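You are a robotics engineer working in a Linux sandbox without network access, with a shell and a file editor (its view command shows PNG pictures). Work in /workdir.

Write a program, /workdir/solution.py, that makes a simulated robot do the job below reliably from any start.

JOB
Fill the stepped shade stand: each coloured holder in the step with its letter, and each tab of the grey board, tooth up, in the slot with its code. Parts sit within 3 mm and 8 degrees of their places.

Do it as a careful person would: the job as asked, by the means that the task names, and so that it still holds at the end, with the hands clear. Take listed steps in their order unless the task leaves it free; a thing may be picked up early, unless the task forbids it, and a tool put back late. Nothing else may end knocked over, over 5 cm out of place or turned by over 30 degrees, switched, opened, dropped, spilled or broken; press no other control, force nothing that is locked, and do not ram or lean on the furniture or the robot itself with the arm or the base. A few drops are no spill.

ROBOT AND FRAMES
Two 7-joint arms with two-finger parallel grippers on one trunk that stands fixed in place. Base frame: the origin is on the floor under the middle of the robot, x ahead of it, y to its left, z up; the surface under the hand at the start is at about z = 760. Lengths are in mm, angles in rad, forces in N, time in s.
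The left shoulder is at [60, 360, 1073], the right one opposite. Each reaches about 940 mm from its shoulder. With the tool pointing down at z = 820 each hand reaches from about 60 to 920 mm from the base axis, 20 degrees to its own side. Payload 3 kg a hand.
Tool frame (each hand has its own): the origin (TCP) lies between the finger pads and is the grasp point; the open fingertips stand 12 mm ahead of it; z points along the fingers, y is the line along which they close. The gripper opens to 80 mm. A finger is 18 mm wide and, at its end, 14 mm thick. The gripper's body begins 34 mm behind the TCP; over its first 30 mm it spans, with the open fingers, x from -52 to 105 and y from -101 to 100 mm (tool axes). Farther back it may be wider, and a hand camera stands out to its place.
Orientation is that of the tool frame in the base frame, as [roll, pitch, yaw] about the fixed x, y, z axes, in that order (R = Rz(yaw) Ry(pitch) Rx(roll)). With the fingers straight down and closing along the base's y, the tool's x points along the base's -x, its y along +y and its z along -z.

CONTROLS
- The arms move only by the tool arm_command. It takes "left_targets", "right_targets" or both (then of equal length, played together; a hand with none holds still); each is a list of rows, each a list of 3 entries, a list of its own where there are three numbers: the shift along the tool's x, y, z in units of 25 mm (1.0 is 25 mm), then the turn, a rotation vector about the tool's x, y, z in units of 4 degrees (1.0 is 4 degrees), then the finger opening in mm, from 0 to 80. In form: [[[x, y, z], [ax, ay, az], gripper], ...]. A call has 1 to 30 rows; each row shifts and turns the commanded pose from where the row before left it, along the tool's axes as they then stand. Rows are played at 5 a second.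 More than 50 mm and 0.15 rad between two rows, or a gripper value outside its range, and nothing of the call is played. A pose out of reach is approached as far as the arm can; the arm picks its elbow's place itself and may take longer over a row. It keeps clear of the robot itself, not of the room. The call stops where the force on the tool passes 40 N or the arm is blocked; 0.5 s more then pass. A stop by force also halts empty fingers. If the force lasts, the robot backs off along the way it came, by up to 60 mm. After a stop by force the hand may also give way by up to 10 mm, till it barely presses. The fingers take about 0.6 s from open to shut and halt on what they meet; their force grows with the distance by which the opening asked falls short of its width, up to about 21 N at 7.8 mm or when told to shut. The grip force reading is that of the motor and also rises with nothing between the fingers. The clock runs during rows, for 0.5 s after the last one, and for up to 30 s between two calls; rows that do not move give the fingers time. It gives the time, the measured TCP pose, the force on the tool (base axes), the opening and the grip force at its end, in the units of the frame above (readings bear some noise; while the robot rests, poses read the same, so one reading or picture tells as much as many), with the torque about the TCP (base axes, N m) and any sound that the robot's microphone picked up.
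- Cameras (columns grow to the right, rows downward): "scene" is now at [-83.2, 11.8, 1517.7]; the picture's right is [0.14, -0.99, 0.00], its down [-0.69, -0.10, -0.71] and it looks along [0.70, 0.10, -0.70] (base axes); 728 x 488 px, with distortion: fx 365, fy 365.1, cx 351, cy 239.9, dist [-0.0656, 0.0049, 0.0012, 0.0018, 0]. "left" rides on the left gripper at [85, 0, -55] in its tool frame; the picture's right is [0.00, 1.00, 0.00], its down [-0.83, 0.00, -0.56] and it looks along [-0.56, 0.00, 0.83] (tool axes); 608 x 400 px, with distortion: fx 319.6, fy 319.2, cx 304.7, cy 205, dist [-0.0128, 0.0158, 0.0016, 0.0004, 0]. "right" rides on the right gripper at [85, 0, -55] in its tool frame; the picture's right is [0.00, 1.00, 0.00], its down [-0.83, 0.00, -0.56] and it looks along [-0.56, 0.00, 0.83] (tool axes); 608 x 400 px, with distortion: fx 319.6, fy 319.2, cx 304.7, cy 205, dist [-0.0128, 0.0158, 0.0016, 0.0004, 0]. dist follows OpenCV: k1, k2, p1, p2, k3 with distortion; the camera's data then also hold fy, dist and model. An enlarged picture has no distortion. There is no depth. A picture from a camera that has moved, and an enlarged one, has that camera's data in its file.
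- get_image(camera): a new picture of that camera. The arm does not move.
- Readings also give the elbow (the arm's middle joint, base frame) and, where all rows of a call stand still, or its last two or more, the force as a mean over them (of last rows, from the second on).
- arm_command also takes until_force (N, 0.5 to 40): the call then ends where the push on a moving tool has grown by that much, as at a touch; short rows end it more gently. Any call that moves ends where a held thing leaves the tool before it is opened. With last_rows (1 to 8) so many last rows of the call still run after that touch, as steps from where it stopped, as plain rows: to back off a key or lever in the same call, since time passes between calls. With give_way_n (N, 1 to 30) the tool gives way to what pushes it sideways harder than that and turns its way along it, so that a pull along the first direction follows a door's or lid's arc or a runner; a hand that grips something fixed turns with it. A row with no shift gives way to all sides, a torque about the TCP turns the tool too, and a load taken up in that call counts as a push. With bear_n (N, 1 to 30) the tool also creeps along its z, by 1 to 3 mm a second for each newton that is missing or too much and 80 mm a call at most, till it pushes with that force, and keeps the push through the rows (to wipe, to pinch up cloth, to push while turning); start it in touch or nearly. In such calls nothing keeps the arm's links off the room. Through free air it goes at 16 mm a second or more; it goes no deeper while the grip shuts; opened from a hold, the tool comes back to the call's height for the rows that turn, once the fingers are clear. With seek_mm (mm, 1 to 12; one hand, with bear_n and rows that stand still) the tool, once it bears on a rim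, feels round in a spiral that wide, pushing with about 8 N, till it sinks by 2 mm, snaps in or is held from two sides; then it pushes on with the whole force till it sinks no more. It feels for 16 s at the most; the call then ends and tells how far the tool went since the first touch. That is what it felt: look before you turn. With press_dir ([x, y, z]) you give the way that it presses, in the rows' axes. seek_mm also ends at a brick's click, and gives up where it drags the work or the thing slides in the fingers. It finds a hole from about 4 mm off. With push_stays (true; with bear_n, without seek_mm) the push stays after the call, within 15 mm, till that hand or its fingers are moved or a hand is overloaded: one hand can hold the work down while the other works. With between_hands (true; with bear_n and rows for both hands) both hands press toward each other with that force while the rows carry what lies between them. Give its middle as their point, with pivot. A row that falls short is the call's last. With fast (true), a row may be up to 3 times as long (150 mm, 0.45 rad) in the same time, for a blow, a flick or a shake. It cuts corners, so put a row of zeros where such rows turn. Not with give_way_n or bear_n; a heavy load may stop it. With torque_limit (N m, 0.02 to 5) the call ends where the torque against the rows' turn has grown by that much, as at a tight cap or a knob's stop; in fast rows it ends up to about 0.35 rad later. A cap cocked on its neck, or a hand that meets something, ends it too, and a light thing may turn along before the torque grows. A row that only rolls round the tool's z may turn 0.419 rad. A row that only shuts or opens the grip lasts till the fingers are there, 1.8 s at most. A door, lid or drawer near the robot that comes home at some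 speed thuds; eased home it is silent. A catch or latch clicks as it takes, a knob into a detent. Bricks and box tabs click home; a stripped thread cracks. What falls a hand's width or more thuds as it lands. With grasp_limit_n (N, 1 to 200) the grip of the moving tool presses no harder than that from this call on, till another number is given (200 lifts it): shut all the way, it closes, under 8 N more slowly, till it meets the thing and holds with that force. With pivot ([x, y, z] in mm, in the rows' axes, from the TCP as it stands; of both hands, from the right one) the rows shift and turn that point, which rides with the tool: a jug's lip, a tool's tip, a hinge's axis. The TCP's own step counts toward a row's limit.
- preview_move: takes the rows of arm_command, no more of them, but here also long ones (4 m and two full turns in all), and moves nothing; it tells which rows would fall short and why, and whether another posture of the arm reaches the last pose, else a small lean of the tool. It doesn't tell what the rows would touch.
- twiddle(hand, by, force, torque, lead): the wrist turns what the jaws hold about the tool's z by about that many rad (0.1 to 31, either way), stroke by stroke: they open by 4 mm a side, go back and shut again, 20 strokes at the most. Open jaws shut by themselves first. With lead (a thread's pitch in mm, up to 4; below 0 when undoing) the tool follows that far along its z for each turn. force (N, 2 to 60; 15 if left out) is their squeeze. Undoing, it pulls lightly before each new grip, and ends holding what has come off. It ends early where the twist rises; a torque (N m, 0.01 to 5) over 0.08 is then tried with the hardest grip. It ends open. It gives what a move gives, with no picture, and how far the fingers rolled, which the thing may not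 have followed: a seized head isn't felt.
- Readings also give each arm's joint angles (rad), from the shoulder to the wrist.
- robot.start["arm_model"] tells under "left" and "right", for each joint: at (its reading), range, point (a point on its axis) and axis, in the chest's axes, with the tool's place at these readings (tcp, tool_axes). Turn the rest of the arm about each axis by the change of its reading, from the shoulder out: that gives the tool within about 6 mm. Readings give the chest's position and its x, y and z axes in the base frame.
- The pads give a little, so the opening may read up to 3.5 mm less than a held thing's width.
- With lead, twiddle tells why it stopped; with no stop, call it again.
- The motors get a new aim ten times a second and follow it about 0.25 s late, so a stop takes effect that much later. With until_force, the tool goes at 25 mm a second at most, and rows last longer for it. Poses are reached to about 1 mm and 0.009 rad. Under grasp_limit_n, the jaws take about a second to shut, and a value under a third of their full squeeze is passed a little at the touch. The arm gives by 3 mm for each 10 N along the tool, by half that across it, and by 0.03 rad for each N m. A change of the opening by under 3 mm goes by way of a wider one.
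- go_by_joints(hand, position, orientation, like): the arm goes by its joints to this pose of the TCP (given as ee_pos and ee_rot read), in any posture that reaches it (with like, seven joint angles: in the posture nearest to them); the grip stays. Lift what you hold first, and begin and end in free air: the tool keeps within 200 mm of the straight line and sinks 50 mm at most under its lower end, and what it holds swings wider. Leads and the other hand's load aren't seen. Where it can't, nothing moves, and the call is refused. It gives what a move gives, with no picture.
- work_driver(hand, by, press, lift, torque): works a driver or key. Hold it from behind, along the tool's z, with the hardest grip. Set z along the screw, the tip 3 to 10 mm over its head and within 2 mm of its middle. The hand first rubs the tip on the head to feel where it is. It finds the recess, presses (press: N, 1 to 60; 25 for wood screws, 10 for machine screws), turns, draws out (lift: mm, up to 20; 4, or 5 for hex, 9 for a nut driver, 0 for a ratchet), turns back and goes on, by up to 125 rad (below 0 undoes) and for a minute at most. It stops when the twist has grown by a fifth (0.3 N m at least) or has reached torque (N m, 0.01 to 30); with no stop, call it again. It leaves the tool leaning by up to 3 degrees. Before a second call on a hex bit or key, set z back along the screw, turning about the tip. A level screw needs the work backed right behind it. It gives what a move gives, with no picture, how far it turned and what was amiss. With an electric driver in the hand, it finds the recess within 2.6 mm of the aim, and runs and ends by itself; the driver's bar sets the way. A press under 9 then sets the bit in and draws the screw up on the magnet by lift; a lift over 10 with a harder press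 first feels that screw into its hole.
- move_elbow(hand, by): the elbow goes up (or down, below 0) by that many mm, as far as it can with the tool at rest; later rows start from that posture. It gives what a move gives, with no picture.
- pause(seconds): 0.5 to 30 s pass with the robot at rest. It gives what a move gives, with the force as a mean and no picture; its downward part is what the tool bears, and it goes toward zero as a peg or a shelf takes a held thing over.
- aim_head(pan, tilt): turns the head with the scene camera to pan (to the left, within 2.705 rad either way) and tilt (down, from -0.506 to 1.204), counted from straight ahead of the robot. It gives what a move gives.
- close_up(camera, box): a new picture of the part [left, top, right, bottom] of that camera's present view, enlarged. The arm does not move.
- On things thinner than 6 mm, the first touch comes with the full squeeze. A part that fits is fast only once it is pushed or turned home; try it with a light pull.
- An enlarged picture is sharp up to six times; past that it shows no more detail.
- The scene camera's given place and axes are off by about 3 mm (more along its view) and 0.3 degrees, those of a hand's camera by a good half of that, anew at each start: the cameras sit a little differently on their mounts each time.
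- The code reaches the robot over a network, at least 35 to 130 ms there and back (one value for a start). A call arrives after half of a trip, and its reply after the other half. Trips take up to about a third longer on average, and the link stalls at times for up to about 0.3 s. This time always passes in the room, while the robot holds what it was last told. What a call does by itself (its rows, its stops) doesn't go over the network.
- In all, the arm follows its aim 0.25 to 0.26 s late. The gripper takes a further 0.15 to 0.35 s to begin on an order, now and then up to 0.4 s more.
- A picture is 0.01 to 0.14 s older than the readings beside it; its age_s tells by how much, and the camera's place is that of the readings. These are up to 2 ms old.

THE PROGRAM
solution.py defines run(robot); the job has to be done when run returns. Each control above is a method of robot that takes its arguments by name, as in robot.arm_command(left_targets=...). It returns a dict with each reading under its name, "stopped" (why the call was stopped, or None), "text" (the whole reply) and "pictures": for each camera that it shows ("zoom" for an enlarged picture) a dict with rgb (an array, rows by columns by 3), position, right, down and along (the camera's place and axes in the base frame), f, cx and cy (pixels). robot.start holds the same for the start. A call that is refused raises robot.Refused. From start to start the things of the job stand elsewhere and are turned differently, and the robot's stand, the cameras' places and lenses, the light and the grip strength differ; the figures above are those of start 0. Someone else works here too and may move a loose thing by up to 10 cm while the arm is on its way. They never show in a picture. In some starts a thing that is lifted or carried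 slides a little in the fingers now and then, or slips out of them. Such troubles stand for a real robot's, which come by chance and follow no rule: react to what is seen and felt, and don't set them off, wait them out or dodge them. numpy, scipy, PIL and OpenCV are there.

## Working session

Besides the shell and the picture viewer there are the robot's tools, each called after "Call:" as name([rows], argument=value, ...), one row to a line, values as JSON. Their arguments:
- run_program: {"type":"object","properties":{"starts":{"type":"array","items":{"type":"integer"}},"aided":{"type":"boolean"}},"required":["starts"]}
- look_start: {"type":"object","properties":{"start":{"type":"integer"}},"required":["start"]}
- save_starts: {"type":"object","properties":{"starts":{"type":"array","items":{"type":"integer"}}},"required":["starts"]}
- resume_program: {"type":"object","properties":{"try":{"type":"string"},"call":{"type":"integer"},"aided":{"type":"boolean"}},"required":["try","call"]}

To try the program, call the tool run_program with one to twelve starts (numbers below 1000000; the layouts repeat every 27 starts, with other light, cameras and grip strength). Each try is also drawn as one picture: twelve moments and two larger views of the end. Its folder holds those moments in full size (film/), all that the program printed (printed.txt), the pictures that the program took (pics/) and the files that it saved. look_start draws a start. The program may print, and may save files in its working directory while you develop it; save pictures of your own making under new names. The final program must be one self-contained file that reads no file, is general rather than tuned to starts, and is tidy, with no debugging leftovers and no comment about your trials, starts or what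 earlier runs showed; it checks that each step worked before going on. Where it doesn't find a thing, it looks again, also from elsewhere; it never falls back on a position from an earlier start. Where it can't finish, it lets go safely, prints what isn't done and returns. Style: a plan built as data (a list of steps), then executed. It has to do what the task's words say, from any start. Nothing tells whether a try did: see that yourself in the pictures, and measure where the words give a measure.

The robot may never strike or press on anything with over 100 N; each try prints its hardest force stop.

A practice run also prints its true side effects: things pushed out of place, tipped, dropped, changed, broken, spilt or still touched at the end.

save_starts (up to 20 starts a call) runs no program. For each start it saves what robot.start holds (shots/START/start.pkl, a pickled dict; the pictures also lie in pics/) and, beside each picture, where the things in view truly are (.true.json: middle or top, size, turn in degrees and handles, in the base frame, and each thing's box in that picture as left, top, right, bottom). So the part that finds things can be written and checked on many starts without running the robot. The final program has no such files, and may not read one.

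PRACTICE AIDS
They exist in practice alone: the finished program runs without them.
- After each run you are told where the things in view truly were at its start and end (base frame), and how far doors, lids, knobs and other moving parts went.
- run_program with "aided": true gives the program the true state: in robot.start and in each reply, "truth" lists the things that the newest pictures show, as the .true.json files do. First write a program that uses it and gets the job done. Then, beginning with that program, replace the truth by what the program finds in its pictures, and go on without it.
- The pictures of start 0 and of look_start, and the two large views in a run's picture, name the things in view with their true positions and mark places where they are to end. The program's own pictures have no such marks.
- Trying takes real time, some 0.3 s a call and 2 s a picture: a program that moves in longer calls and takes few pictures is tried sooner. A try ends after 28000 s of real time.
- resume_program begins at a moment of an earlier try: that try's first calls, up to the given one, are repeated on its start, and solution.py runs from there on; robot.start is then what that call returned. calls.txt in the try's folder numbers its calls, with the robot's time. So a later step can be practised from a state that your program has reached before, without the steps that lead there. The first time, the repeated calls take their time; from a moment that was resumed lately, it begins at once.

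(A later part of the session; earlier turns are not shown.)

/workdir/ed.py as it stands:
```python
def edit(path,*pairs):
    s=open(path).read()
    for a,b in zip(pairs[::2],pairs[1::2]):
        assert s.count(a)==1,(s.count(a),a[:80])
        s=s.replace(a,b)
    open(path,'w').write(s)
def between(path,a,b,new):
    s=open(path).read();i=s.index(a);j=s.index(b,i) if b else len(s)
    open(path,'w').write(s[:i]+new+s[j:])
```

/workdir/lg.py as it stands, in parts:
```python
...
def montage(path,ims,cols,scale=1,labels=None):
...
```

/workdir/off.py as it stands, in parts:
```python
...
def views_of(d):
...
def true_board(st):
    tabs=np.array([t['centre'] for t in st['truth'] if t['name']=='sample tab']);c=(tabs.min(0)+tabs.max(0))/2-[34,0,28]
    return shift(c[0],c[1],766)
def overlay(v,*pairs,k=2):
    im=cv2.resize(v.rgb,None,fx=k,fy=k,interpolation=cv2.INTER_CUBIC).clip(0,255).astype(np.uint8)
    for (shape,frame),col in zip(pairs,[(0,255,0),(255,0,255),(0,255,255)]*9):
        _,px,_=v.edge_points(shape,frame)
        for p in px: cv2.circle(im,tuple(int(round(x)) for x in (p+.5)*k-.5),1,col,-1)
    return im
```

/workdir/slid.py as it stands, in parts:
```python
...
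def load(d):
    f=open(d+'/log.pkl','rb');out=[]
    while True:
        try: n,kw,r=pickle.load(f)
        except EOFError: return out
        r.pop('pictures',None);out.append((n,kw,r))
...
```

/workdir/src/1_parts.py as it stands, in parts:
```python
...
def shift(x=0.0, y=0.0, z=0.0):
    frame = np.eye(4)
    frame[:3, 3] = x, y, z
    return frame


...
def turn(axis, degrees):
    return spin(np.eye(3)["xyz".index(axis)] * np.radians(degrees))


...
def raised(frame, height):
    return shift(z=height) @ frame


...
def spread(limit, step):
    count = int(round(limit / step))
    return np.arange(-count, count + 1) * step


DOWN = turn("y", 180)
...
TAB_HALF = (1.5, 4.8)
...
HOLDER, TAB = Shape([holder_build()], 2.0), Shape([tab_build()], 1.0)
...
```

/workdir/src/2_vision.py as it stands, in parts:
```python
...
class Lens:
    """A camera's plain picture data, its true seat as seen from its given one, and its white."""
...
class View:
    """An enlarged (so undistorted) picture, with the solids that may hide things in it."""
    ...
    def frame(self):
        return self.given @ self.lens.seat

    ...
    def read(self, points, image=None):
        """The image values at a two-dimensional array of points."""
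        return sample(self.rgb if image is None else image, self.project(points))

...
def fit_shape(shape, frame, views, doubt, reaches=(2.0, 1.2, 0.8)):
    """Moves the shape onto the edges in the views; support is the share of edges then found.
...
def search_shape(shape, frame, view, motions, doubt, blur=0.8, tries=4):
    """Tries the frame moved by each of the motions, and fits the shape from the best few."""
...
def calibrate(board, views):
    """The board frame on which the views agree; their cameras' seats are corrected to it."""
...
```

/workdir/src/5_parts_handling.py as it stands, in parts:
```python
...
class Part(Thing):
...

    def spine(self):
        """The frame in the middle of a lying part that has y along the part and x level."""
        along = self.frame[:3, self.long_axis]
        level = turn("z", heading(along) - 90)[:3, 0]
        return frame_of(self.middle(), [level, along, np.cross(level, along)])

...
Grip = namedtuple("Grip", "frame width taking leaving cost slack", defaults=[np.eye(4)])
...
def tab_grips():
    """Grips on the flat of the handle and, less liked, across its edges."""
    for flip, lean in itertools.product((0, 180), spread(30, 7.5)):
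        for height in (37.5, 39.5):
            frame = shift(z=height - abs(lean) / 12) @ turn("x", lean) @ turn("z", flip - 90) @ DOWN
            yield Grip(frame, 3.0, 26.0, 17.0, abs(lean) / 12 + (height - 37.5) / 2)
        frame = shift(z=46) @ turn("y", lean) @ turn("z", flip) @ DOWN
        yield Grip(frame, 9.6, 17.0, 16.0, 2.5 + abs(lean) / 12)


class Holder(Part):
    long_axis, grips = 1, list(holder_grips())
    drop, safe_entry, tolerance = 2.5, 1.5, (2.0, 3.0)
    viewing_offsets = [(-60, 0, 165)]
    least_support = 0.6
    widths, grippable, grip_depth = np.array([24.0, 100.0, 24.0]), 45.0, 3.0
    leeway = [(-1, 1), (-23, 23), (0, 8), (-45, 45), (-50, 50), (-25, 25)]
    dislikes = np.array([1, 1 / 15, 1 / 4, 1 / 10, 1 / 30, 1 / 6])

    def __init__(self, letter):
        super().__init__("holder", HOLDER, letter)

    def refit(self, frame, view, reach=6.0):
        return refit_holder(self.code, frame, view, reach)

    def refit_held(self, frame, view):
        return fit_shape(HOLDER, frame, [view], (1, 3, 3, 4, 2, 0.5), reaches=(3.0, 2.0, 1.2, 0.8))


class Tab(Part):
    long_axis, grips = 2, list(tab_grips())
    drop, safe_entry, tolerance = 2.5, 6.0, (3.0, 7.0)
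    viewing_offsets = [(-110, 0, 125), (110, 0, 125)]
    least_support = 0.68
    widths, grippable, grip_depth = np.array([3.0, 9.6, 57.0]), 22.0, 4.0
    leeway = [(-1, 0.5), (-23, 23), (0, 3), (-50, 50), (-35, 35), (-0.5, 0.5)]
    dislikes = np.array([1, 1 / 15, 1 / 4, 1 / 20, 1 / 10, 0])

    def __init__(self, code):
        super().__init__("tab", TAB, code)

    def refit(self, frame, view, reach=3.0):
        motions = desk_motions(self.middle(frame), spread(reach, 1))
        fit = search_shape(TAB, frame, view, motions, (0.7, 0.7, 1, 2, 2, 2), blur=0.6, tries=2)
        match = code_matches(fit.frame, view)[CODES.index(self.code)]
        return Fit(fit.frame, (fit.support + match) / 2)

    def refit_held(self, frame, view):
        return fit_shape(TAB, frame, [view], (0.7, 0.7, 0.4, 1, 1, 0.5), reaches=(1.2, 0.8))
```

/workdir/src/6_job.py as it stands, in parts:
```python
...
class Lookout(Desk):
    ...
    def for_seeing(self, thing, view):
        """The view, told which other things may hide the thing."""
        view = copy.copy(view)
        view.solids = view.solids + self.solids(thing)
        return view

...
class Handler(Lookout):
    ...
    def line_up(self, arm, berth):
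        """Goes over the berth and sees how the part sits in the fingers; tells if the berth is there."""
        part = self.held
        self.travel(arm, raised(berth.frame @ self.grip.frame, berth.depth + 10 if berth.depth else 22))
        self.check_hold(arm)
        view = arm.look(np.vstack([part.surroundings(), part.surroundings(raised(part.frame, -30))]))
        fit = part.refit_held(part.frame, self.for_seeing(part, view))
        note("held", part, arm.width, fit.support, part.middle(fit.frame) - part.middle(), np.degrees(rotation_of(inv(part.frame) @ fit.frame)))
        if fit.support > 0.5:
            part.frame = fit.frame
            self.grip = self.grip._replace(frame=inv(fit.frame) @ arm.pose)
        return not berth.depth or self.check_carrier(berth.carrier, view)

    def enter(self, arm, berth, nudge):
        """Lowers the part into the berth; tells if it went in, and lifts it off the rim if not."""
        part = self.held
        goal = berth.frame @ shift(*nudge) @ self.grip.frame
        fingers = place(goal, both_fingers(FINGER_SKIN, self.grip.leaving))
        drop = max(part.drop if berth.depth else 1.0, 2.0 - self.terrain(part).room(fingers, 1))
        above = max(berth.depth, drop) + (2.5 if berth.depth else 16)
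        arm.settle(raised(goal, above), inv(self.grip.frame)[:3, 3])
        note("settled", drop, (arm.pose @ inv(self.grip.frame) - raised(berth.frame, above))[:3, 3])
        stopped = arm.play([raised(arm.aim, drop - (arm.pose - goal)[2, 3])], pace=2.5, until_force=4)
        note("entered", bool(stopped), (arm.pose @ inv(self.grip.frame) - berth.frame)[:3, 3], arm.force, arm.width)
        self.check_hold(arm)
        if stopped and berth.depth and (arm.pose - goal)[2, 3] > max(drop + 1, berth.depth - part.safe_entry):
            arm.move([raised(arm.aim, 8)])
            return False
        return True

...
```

```bash
cd /workdir && cat fake.py t34.py t40.py; cat exp/e5.py; ls runs/017* | head -30
```

```text
# kinematic stand-in for planner tests
exec(open('off.py').read())
import os
def note(*a):
    if VERB: print('    ',' '.join(str(np.round(np.asarray(x,float),1).tolist()) if isinstance(x,(np.ndarray,float,np.floating)) else str(x) for x in a))
VERB=False
class FR:
    Refused=KeyError
def truth(s):
    T={}
    for c in ('scene','left','right'):
        for t in json.load(open(f'shots/{s}/pics/000_{c}.true.json'))['things']: T[(t['name'],str(t.get('centre')))]=t
    return list(T.values())
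def make(s,hm=None):
    r=FR();r.start=pickle.load(open(f'shots/{s}/start.pkl','rb'));T=truth(s)
    j=Job(r);B=j.board.frame=j.stand.frame=true_board({'truth':T});j.chart=Chart(place(B,(60,0,0)),400,620,1.0)
    x,y,_=np.moveaxis(place(inv(B),j.chart.at(760)),-1,0);g=np.zeros(x.shape,np.float32)
    for cx,cy,rr,h in [(48,-353,41,245),(156,-271,52,140),(167,-122,26,66),(147,-155,24,100),(171,-163,9,115),(258,-41,60,70)]: g[np.hypot(x-cx,y-cy)<rr]=h
    if hm!='ideal':
        L=np.load(f'exp/pts{(0,9,18,26)[s%4] if hm is None else hm}.npy');ch=Chart(place(B,(60,0,0)),399,621,3.0);x,y,_=L.T
        g=np.float32(ch.value(clutter_heights(ch,place(B,L[(x>-100)&((x>100)|(abs(y)>205))])),j.chart.xy,0))
    j.ground=g+760
    for l,(x,z) in zip('ABC',STEPS): j.homes[j.holders[l]]=Berth(j.stand,shift(x,0,z),6.)
    for c,f in zip('C3 A1 B4 B2 C4 A2 A3 C2 B1 C1 A4 B3'.split(),j.sockets): j.note_place(j.tabs[c],f.frame)
    j.H=[t for t in T if t['name']=='tab holder']
    return j
def show(legs):
    o=''
    for a,g,b in legs:
        ln=np.degrees(np.arcsin(g.frame[1,2] if g.width!=9.6 else g.frame[0,2]));o+=(a.side[0] if g.width!=9.6 else a.side[0].upper())+(f'{ln:+.0f}' if abs(ln)>1 else '')+(f'@{g.frame[1,3]:.0f}' if abs(g.frame[1,3])>1 else '')
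    return o
if __name__=='__main__':
  for s in map(int,sys.argv[1:]):
    j=make(s,os.environ.get('HM'));t=time.time()
    H=sorted(j.H,key=lambda h:h['centre'][1]);H=[H[0],H[2],H[1]]
    out=[]
    for flip in (0,180):
      for l,h in zip('ABC',H): j.holders[l].frame=shift(*h['centre'])@turn('z',h['yaw']+90+flip)@turn('y',h['tilt'] if h['tilt']>30 else 0)@shift(0,0,-12)
      def do(p,b=None):
        legs=j.legs_to(p,b or j.homes[p]) if not (os.environ.get('TABS') and isinstance(p,Holder)) else [];o=show(legs) or 'FAIL'
        if legs: j.busy_arm=legs[-1][0]
        j.note_place(p,(b or j.homes[p]).frame);out.append(p.code+':'+o+(str(b.local[:2,3]) if b else ''))
      j.bring=do
      for p in j.holders.values(): do(p)
      out.append('|')
    for l in 'ABC':
        for _ in range(4): do(max([t for c,t in j.tabs.items() if c[0]==l and not j.at_home(t)],key=j.urgency))
        if l=='A': j.free_tabs()
    print(s,j.board.frame[:2,3],' '.join(out),round(time.time()-t),flush=True)
exec(open('fake.py').read().split("if __name__=='__main__':\n  for s")[0])
def setup(s,flip=0,hm=None):
    j=make(s,hm);H=sorted(j.H,key=lambda h:h['centre'][1]);H=[H[0],H[2],H[1]]
    for l,h in zip('ABC',H): j.holders[l].frame=shift(*h['centre'])@turn('z',h['yaw']+90+flip)@turn('y',h['tilt'] if h['tilt']>30 else 0)@shift(0,0,-12)
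    return j
def top(j,k=0.9,x0=290,y0=40,extra=()):
    T=j.terrain();u,v=np.meshgrid(np.arange(608),np.arange(400));B=j.board.frame
    h=j.chart.value(T.heights[0],place(B,np.dstack([(x0-v/k),(y0-u/k),0*u])),760)-760
    im=cv2.applyColorMap(np.uint8(np.clip(h*1.1+15,0,255)),cv2.COLORMAP_TURBO)[:,:,::-1].copy();im[h<1]=0
    for P in extra:
        for p in place(inv(B),P): cv2.circle(im,(int((y0-p[1])*k),int((x0-p[0])*k)),0,(255,255,255))
    return im
if __name__=='__main__':
    S=[6,7,23,26,17,9,18,21];ims=[]
    for s in S:
        j=setup(s);ims.append(top(j));print(s,j.board.frame[:2,3],[(place(inv(j.board.frame),h['centre']).round().tolist(),h['yaw'],h['tilt']) for h in j.H])
    lg.montage('v/a.png',ims,3,0.66,S)
exec(open('t34.py').read().split("if __name__=='__main__':\n    S=")[0])
VERB=True
for s in map(int,sys.argv[2:]):
    j=setup(s,hm=None if sys.argv[1]=='st' else sys.argv[1]);h=j.holders['A']
    if s==9:
        h=min(j.holders.values(),key=lambda h:-h.middle()[0])
        for o in j.holders.values():
            if o is not h: j.note_place(o,j.homes[o].frame)
    t=time.time();legs=j.makeshift_legs(h,j.homes[h]);print(s,show(legs),[l.berth.local[:3,3] for l in legs],round(time.time()-t),flush=True)
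_rng = np.random.default_rng()
_put = Handler.put
def _drop_put(self, arm, berth):
    part = self.held
    if not isinstance(part, Tab) or _rng.random() < 0.45:
        return _put(self, arm, berth)
    goal = raised(berth.frame @ self.grip.frame, berth.depth + 10)
    carried = np.vstack([both_fingers(FINGER_SKIN, 3), place(inv(self.grip.frame), part.shape.skin)])
    frames, _ = self.terrain(part).route(arm.model, [arm.aim, goal], carried)
    arm.move(frames[:_rng.integers(1, len(frames) + 1)], wait=1)
    spot = (arm.pose @ inv(self.grip.frame))[:3, 3]
    self.held = None
    arm.set_fingers(20.0)
    self.robot.pause(seconds=1)
    part.frame, part.mishaps = None, 100
    note("DROP", part, spot)
    spot[2] = DESK_Z + 20
    for eye in ((-15, 0, 190), (-110, 0, 160), (0, 100, 165), (0, -100, 165), (100, 0, 165)):
        with contextlib.suppress(Trouble):
            self.watch(spot, [eye], spot + corners_of(block(55, 55, 0, 0)))
            note("DROPVIEW", part)
    self.tabs.pop(part.code); self.parts.remove(part)
    raise KeyError
Handler.put = _drop_put
_bring = Handler.bring
def _quiet(self, part, berth):
    with contextlib.suppress(KeyError):
        _bring(self, part, berth)
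Handler.bring = _quiet
PLAN = PLAN[:[s.title for s in PLAN].index("check the work") + 1] + [Step("wide", Job.search_carriers, (), False)]
runs/017_start33:
calls.txt
film
film.png
heights.npy
log.pkl
notes.txt
pics
printed.txt
solution.py

runs/017_start34:
calls.txt
film
film.png
heights.npy
log.pkl
notes.txt
pics
printed.txt
solution.py

runs/017_start45:
calls.txt
film
film.png
heights.npy
log.pkl
notes.txt
pics
```

```bash
cd /workdir && export OMP_NUM_THREADS=1 && python3 slid.py runs/013_* runs/014_* runs/015_* runs/016_* runs/017_* runs/018_*; grep -h -E " held " runs/017_*/notes.txt runs/018_*/notes.txt | awk '{print}' | cut -c1-120 | sort -k7,7n | head -30
```

```text
013_start0 15 carries 86:w24[0.0, 0.8, 2.8]t2 283:w2[-1.1, 0.5, 3.1]t0
013_start12 8 carries
013_start21 9 carries
013_start3 11 carries 189:w24[-1.1, 0.4, 1.6]t34
014_start0 0 carries
014_start18 0 carries
014_start26 0 carries
014_start9 0 carries
015_start100 16 carries
015_start105 18 carries LOST@153
015_start110 16 carries
015_start116 15 carries
016_start5 0 carries
017_start33 17 carries
017_start34 21 carries
017_start45 18 carries 167:w24[-0.4, -0.3, 1.7]t4
017_start53 17 carries 152:w23[-0.4, -0.6, 1.7]t0 196:w3[0.2, -0.3, 2.9]t0
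018_start36 14 carries 377:w2[0.1, -0.6, -0.5]t15 379:w2[0.2, -0.2, -0.4]t1
018_start44 18 carries
018_start48 14 carries 127:w23[-1.0, 0.3, 3.0]t0 305:w3[-1.2, -0.5, 1.8]t0
018_start50 16 carries
[111 t302.9] held holder A 23.7 0.39 [-2.33, 2.78, 3.1] [3.5, 1.72, 0.38]
[321 t752.5] held tab B2 2.4 0.65 [0.13, -0.49, 0.26] [0.45, -0.65, 0.19]
[219 t541.7] held tab A3 2.2 0.72 [0.03, 0.39, 0.31] [0.31, 0.03, 0.39]
[321 t705.1] held tab B3 8.5 0.74 [-0.04, -0.3, -0.1] [-0.91, -0.46, 0.12]
[124 t331.0] held holder A 23.6 0.8 [0.11, 0.37, -0.38] [-0.65, 0.41, 0.19]
[115 t305.6] held holder A 23.5 0.81 [1.19, -2.28, 1.16] [0.76, -5.1, -0.45]
[349 t771.4] held tab C2 2.7 0.81 [0.3, -0.27, -0.07] [0.36, -0.15, 0.02]
[128 t327.7] held holder A 23.5 0.82 [0.2, 0.37, -0.19] [0.88, -0.24, 0.21]
[158 t394.1] held holder C 23.5 0.82 [0.25, 0.3, 0.98] [-0.32, 0.48, -0.09]
[188 t466.6] held holder C 23.7 0.82 [0.1, -0.08, 0.35] [-0.97, 0.31, 0.25]
[341 t764.2] held tab C4 2.5 0.82 [-0.01, -0.3, 0.07] [0.36, -0.28, -0.13]
[112 t275.1] held holder A 23.6 0.84 [-0.38, 0.52, -0.04] [-0.07, -0.02, 0.39]
[142 t356.3] held holder C 23.7 0.84 [-1.33, 0.92, 1.97] [-3.53, 0.22, -0.76]
[291 t686.9] held tab B4 2.3 0.84 [-0.34, -0.12, 0.19] [0.39, -0.24, -0.15]
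[122 t286.2] held holder B 23.9 0.86 [0.04, -0.39, 0.26] [-0.85, 0.26, 0.08]
[132 t339.6] held holder A 23.5 0.86 [-0.12, 0.03, 0.02] [-0.05, 0.71, -0.01]
[453 t938.1] held tab C4 2.3 0.86 [0.12, 0.15, 0.12] [0.03, 0.3, 0.02]
[110 t297.7] held holder A 23.4 0.87 [0.13, -0.43, 0.07] [0.84, -0.03, -0.5]
[137 t340.5] held holder C 23.5 0.87 [-0.23, 0.58, -0.23] [-0.08, -0.52, 0.18]
[147 t366.2] held holder B 23.3 0.87 [0.23, -0.1, -0.29] [0.37, 0.09, -0.0]
[368 t782.5] held tab B4 2.4 0.87 [-0.03, -0.1, 0.06] [-0.16, -0.31, 0.12]
[422 t954.2] held tab B3 2.5 0.87 [0.02, -0.19, 0.04] [-0.63, 0.05, -0.07]
[114 t307.9] held holder A 23.2 0.88 [-0.0, -0.4, -0.32] [-0.71, 0.25, -0.78]
[152 t371.5] held holder C 23.6 0.88 [-0.02, -0.55, -0.01] [0.01, 0.2, -0.11]
[169 t423.6] held holder C 23.5 0.88 [-0.36, 0.43, -2.01] [-3.95, -0.32, -0.11]
[205 t517.6] held tab A4 8.5 0.88 [0.73, -0.2, 0.35] [-0.87, -0.59, 0.07]
[304 t681.9] held tab B3 8.6 0.88 [0.43, -0.37, 0.48] [-0.97, -0.27, 0.03]
[333 t739.2] held tab C4 2.5 0.88 [-0.0, 0.06, -0.19] [-0.13, 0.33, -0.06]
[342 t854.8] held tab B3 2.5 0.88 [-0.42, 0.09, 0.11] [0.57, -0.16, -0.17]
[410 t930.2] held tab C4 2.2 0.88 [0.24, 0.1, 0.09] [0.08, 0.17, -0.04]
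```

```bash
cd /workdir && for x in "017_start53 190 205" "018_start48 298 312" "018_start48 120 135" "018_start36 370 385"; do set -- $x; echo == $x; awk -v a=$2 -v b=$3 '{n=substr($1,2)+0; if(n>=a&&n<=b) print}' runs/$1/notes.txt | cut -c1-170 | grep -v -E "watch|STEP|detour"; done; grep -h "TROUBLE" runs/017*/notes.txt runs/018*/notes.txt runs/015*/notes.txt | cut -c1-170
```

```text
== 017_start53 190 205
[190 t462.2] inspect tab A3 0.91 [-0.88, 0.21, 0.3] [-0.09, -2.08, 0.05]
[190 t462.2] leg tab A1 left [0.0, 0.0, 37.5] [0.0, -0.0, -1.0] 3.0 [6.1, 37.5, 10.0]
[193 t472.0] carrier the board 0.87 [-0.06, -0.68, 0.04] 0.05
[195 t476.3] gripped tab A1 2.2 0.38 -0.18 [-0.1, -0.8, -0.2]
[198 t480.2] held tab A1 2.8 0.93 [0.01, -0.1, 0.05] [0.26, -0.06, -0.08]
[198 t480.2] carrier holder A 0.86 [0.11, -0.18, -0.01] -0.0
[199 t481.8] settled 2.5 [0.0, 0.66, 0.01]
[200 t483.6] entered False [0.3, -0.44, 2.91] [0.0, -0.3, 0.0] 2.8
[204 t491.5] inspect tab A1 0.91 [0.75, 0.27, 0.14] [-0.11, 0.6, 0.27]
[204 t491.5] leg tab A2 left [0.0, 0.0, 37.5] [0.0, -0.0, -1.0] 3.0 [6.1, 12.5, 10.0]
== 018_start48 298 312
[298 t699.0] inspect tab B4 0.89 [-0.3, -0.19, 0.12] [0.12, 0.2, 0.11]
[298 t699.0] leg tab C2 left [0.0, 0.0, 37.5] [0.0, -0.0, -1.0] 3.0 [6.1, 12.5, 10.0]
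[301 t705.7] carrier the board 0.83 [0.17, -0.01, 0.03] 0.0
[303 t710.3] gripped tab C2 2.7 -0.28 -0.3 [0.1, -0.2, 1.0]
[307 t716.7] DROP tab C2 [756.34, 40.79, 844.6]
[309 t722.5] DROPVIEW tab C2
[311 t727.0] DROPVIEW tab C2
== 018_start48 120 135
[122 t323.0] hover holder B 0.8 [-0.35, 0.22, 0.62] [-0.07, 0.17, -0.04]
[122 t323.0] both holder B [739.29, 357.24, 772.53] [-0.07, 0.12, -122.63]
[125 t328.6] gripped holder B 23.8 0.1 -0.96 [-0.3, -0.5, 0.3]
[128 t335.0] held holder B 23.3 0.9 [0.24, 0.03, -2.74] [-0.34, 0.3, -0.16]
[128 t335.0] carrier the stand 0.86 [-0.33, -0.32, -0.02] -0.0
[131 t339.3] settled 2.5 [0.23, -0.43, -0.3]
[132 t340.5] entered False [0.07, 0.14, 2.4] [0.0, 1.5, -0.5] 23.3
== 018_start36 370 385
[370 t882.2] entered True [0.25, 2.09, 16.98] [0.1, -0.4, 0.8] 2.5
[373 t884.4] held tab B3 2.5 0.94 [-0.01, 0.07, 0.0] [0.12, 0.05, -0.13]
[373 t884.4] carrier holder B 0.77 [0.22, 0.06, 0.0] 0.0
[374 t886.0] settled 2.5 [0.09, -2.28, 0.58]
[375 t887.1] entered True [0.19, -2.18, 17.08] [0.9, 0.0, 0.9] 2.5
[378 t892.8] carrier the stand 0.85 [-0.32, -0.21, -0.0] -0.0
[378 t892.8] carrier the board 0.83 [-0.42, -0.34, -0.01] -0.02
[380 t911.1] held tab B3 2.5 0.91 [-0.01, 0.21, 0.05] [0.4, -0.02, -0.1]
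[380 t911.1] carrier holder B 0.81 [0.05, -0.05, 0.01] -0.0
[383 t914.6] settled 2.5 [0.19, -0.09, 0.73]
[384 t915.7] entered True [0.36, 0.01, 17.13] [-0.6, -0.7, 0.8] 2.5
[160 t415.0] TROUBLE holder C something is in the way of the fingers
[166 t412.2] TROUBLE holder C the stand is nowhere to be seen
[163 t390.4] TROUBLE seat holder C no hand has room to take holder C to its place
[163 t390.4] TROUBLE seat holder C no hand has room to take holder C to its place
[163 t390.4] TROUBLE seat holder C no hand has room to take holder C to its place
[276 t681.0] TROUBLE seat holder C no hand has room to take holder C to its place
[276 t681.0] TROUBLE seat holder C no hand has room to take holder C to its place
[276 t681.0] TROUBLE seat holder C no hand has room to take holder C to its place
[409 t940.1] TROUBLE tab B3 tab B3 does not go in
[308 t731.0] TROUBLE tab B2 tab B2 is not properly between the fingers
[226 t545.5] TROUBLE tab C1 the left arm stopped: stopped in row 7 (left hand): the force on the tool changed by as much as was asked; the commanded pose now lies on the 
[230 t550.8] TROUBLE free the tabs that would be boxed in tab C1 is nowhere to be seen
[352 t819.5] TROUBLE put a tab into holder C tab C1 is nowhere to be seen
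[352 t819.5] TROUBLE put a tab into holder C tab C1 is nowhere to be seen
[352 t819.5] TROUBLE put a tab into holder C tab C1 is nowhere to be seen
[145 t339.6] TROUBLE seat holder A holder A does not stay in its place
[153 t305.6] TROUBLE tab A4 the right arm stopped: stopped in row 8 (right hand): the held thing left the tool; the commanded pose is now the measured one
[157 t310.8] TROUBLE put a tab into holder A tab A4 is nowhere to be seen
[192 t379.0] TROUBLE tab A3 tab A3 is not properly between the fingers
[202 t400.8] TROUBLE tab A3 tab A3 is not properly between the fingers
[211 t421.2] TROUBLE tab A3 tab A3 is not properly between the fingers
[216 t429.0] TROUBLE put a tab into holder A tab A3 is nowhere to be seen
[216 t429.0] TROUBLE put a tab into holder A tab A4 is nowhere to be seen
[216 t429.0] TROUBLE put a tab into holder A tab A4 is nowhere to be seen
[216 t429.0] TROUBLE put a tab into holder A tab A4 is nowhere to be seen
[216 t429.0] TROUBLE put a tab into holder A tab A4 is nowhere to be seen
[216 t429.0] TROUBLE put a tab into holder A tab A4 is nowhere to be seen
```

```bash
cd /workdir && export OMP_NUM_THREADS=1 && cp -r src src_018 && cat > t45.py <<'E'
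exec(open('off.py').read())
import re
cases=[]
for d in sorted(glob.glob('runs/017_*'))+['runs/018_start48','runs/018_start50']:
    st,lens,V=views_of(d);N=open(d+'/notes.txt').read();B=true_board(st)
    cal=[v for k in ('right','left') for v in V[k][15:19]]
    try: B2=calibrate(B,cal)
    except Trouble as e: print(d,e);continue
    leg=None
    for l in N.splitlines():
        m=re.match(r'\[(\d+) t\S+\] leg (\w+) (\w+) (\w+) (\[.*?\]) (\[.*?\]) (\S+)',l)
        if m: leg=m
        m=re.match(r'\[(\d+) t\S+\] held ',l)
        if m and leg:
            P=Tab(leg[3]) if leg[2]=='tab' else Holder(leg[3]);v=V['all'][int(m[1])]
            G=[g for g in P.grips if norm(g.frame[:3,3]-eval(leg[5]))<.1 and norm(g.frame[:3,2]-eval(leg[6]))<.03 and abs(g.width-float(leg[7]))<.1]
            if G:
                fits=[fit_shape(P.shape,v.tool@inv(g.frame),[v],(1,2,2,3,2,1),(2,1.2,.8)) for g in G];f=max(fits,key=lambda f:f.support)
                cases.append(dict(run=d,call=v.call,kind=leg[2],code=leg[3],width=float(leg[7]),tool=v.tool,frame=f.frame,support=f.support,view=dict(rgb=v.rgb.astype(np.uint8),f=v.focal,c=v.middle,given=v.given,seat=v.lens.seat,white=v.lens.white,solids=v.solids)))
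            leg=None
pickle.dump(cases,open('exp/held.pkl','wb'));print(len(cases))
E
python3 t45.py; cat >> off.py <<'E'
def view_from(d):
    L=Lens(dict(rgb=d['rgb'],f=d['f'],cx=d['c'][0],cy=d['c'][1]));L.seat=d['seat'];L.white=d['white']
    return View(dict(rgb=d['rgb'],f=d['f'],cx=d['c'][0],cy=d['c'][1]),L,d['given'],d['solids'])
E
cat > t46.py <<'E'
exec(open('off.py').read())
C=pickle.load(open('exp/held.pkl','rb'))
S=[c for c in C if c['width']==3][::9][:5]+[c for c in C if c['width']==9.6][::4][:3]+[c for c in C if c['width']==24][:1]
lg.montage('v/a.png',[overlay(view_from(c['view']),(TAB if c['kind']=='tab' else HOLDER,c['frame']),k=1) for c in S],3,.7,[f"{c['code']} {c['support']:.2f}" for c in S])
E
python3 t46.py
```

```text
87
```

View /workdir/v/a.png

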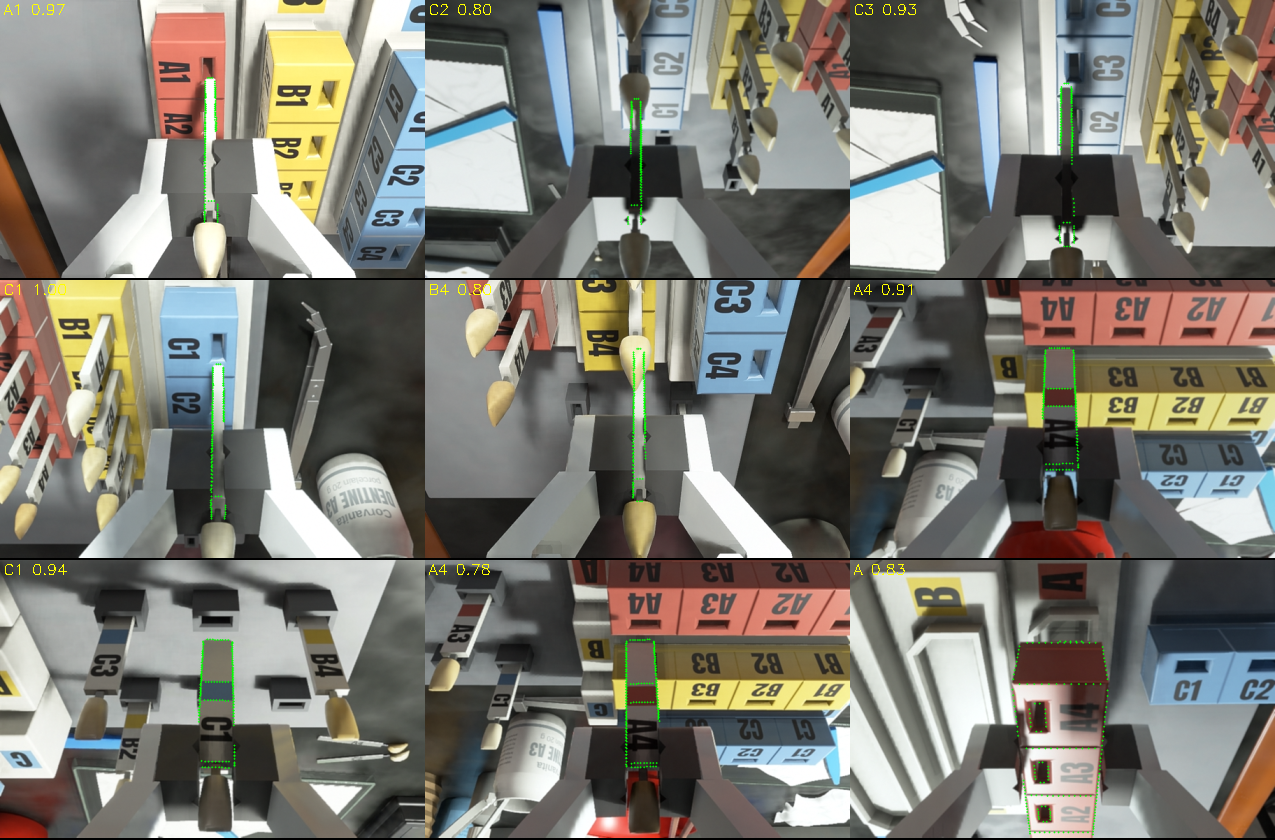

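```bash
cd /workdir && export OMP_NUM_THREADS=1 && cat > p.py <<'E'
from ed import *
edit('src/5_parts_handling.py',
'''    def spine(self):''','''    def refit_held(self, tool, view):
        """The part as it sits between the fingers, where it may have slid down and swung."""
        firm = fit_shape(self.shape, self.frame, [view], self.held_doubt, self.held_reaches)
        slips = np.array([raised(tool @ turn("y", swing) @ inv(tool), -slide)
                          for slide in range(-2, 13) for swing in spread(self.swing, 3)])
        slid = search_shape(self.shape, self.frame, view, slips, self.held_doubt, blur=0.6, tries=2)
        return slid if slid.support > firm.support + 0.06 else firm

    def spine(self):''',
'''
    def refit_held(self, frame, view):
        return fit_shape(HOLDER, frame, [view], (1, 3, 3, 4, 2, 0.5), reaches=(3.0, 2.0, 1.2, 0.8))
''','',
'''
    def refit_held(self, frame, view):
        return fit_shape(TAB, frame, [view], (0.7, 0.7, 0.4, 1, 1, 0.5), reaches=(1.2, 0.8))
''','',
'''    least_support = 0.6
''','''    least_support = 0.6
    held_doubt, held_reaches, swing = (1, 3, 3, 4, 2, 0.5), (3.0, 2.0, 1.2, 0.8), 18
''',
'''    least_support = 0.68
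''','''    least_support = 0.68
    held_doubt, held_reaches, swing = (0.7, 0.7, 0.4, 1, 1, 0.5), (1.2, 0.8), 0
''')
edit('src/6_job.py','part.refit_held(part.frame, self.for_seeing(part, view))','part.refit_held(arm.pose, self.for_seeing(part, view))')
E
python3 p.py; cat > t47.py <<'E'
exec(open('off.py').read())
C=pickle.load(open('exp/held.pkl','rb'))
import collections
R=collections.defaultdict(list)
for c in C:
    v=view_from(c['view']);P=Tab(c['code']) if c['kind']=='tab' else Holder(c['code'])
    for s,sw in ((0,0),(3,0),(7,0))+(((3,9),) if c['kind']!='tab' else ()):
        P.frame=c['tool']@turn('y',-sw)@inv(c['tool'])@raised(c['frame'],s)
        f=P.refit_held(c['tool'],v);R[c['width'],s,sw].append(np.r_[(f.frame-c['frame'])[:3,3],f.support])
for k,e in sorted(R.items()):
    e=np.array(e);print(k,len(e),'xy',np.percentile(norm(e[:,:2],axis=1),[50,90,100]),'z',np.percentile(e[:,2],[0,10,50,90,100]),'sup',np.percentile(e[:,3],[0,50]))
E
python3 t47.py
```

```text
(3.0, 0, 0) 49 xy [0.06 0.25 0.8 ] z [-10.14  -0.02   0.02   0.36   2.17] sup [0.65 0.88]
(3.0, 3, 0) 49 xy [0.17 0.52 0.84] z [-9.   -6.09  2.74  3.08  4.94] sup [0.66 0.85]
(3.0, 7, 0) 49 xy [0.18 0.61 0.94] z [-5.29 -0.92  0.05  7.02  9.08] sup [0.57 0.89]
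(9.6, 0, 0) 17 xy [0.06 0.23 0.32] z [-1.29 -0.06  0.04  1.13  1.81] sup [0.86 0.95]
(9.6, 3, 0) 17 xy [0.06 0.23 0.65] z [-1.29 -0.03  0.02  1.13  3.02] sup [0.82 0.96]
(9.6, 7, 0) 17 xy [0.05 0.23 0.32] z [-1.29 -0.03  0.02  1.32  1.81] sup [0.86 0.96]
(24.0, 0, 0) 21 xy [0.08 0.39 0.58] z [-2.03 -0.26  0.01  0.14  0.73] sup [0.82 0.9 ]
(24.0, 3, 0) 21 xy [0.1  0.33 0.67] z [-0.92 -0.05  0.03  0.48  1.73] sup [0.83 0.89]
(24.0, 3, 9) 21 xy [0.1  0.32 0.39] z [-2.03 -0.83 -0.01  0.06  0.29] sup [0.83 0.9 ]
(24.0, 7, 0) 21 xy [0.12 0.38 0.62] z [-0.92 -0.66 -0.02  0.08  1.09] sup [0.83 0.91]
```

```bash
cd /workdir && export OMP_NUM_THREADS=1 && cat > p.py <<'E'
from ed import *
between('src/5_parts_handling.py','    def refit_held(self, tool, view):','    def spine(self):','''    def refit_held(self, grip, view):
        """The part as it sits in the fingers, where it may have slid down and swung."""
        firm = fit_shape(self.shape, self.frame, [view], self.held_doubt, self.held_reaches)
        if grip.width < TAB_HALF[1]:
            return firm  # Seen edge-on, a slide does not show; the descent feels it instead.
        tool = self.frame @ grip.frame
        slips = np.array([raised(tool @ turn("y", swing) @ inv(tool), -slide)
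                          for slide in range(-2, 13) for swing in spread(self.swing, 3)])
        slid = search_shape(self.shape, self.frame, view, slips, self.held_doubt, blur=0.6, tries=2)
        return slid if slid.support > firm.support + 0.06 else firm

''')
edit('src/5_parts_handling.py','''        frame = shift(z=46) @ turn("y", lean) @ turn("z", flip) @ DOWN
        yield Grip(frame, 9.6, 17.0, 16.0, 2.5 + abs(lean) / 12)
''','''        for height in (40.0, 46.0):
            frame = shift(z=height) @ turn("y", lean) @ turn("z", flip) @ DOWN
            yield Grip(frame, 9.6, 17.0, 16.0, 2.3 + abs(lean) / 12 + (height - 40) / 6)
''')
edit('src/6_job.py','part.refit_held(arm.pose, self.for_seeing(part, view))','part.refit_held(self.grip, self.for_seeing(part, view))',
'berth.depth + 10 if berth.depth else 22','berth.depth + 12 if berth.depth else 22',
'(2.5 if berth.depth else 16)','(4.5 if berth.depth else 16)')
E
python3 p.py; python3 build.py dev; TABS=1 python3 fake.py 0 1 5 | cut -c1-260
```

```text
2002 lines
0 [640. 110.] A:FAIL B:FAIL C:FAIL | A:FAIL B:FAIL C:FAIL | A4:R+8 A1:l A2:l A3:l C1:L[  8. 142.] B3:L+8 B1:l B2:l-8 B4:l C1:l C2:l+7 C3:l-8 C4:l 18
1 [640. -40.] A:FAIL B:FAIL C:FAIL | A:FAIL B:FAIL C:FAIL | A4:R+8 A1:r A3:r A2:l C1:R+8[  8. 142.] B3:R B1:r+8 B4:r B2:l-8 C1:l C3:l-8 C4:l C2:r 18
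5 [740. 110.] A:FAIL B:FAIL C:FAIL | A:FAIL B:FAIL C:FAIL | A4:R+15 A1:l A2:l A3:l C1:L+8[  8. 142.] B3:R+23 B1:l-8 B2:l-8 B4:l C1:l C2:l C3:l-8 C4:l-8 14
```

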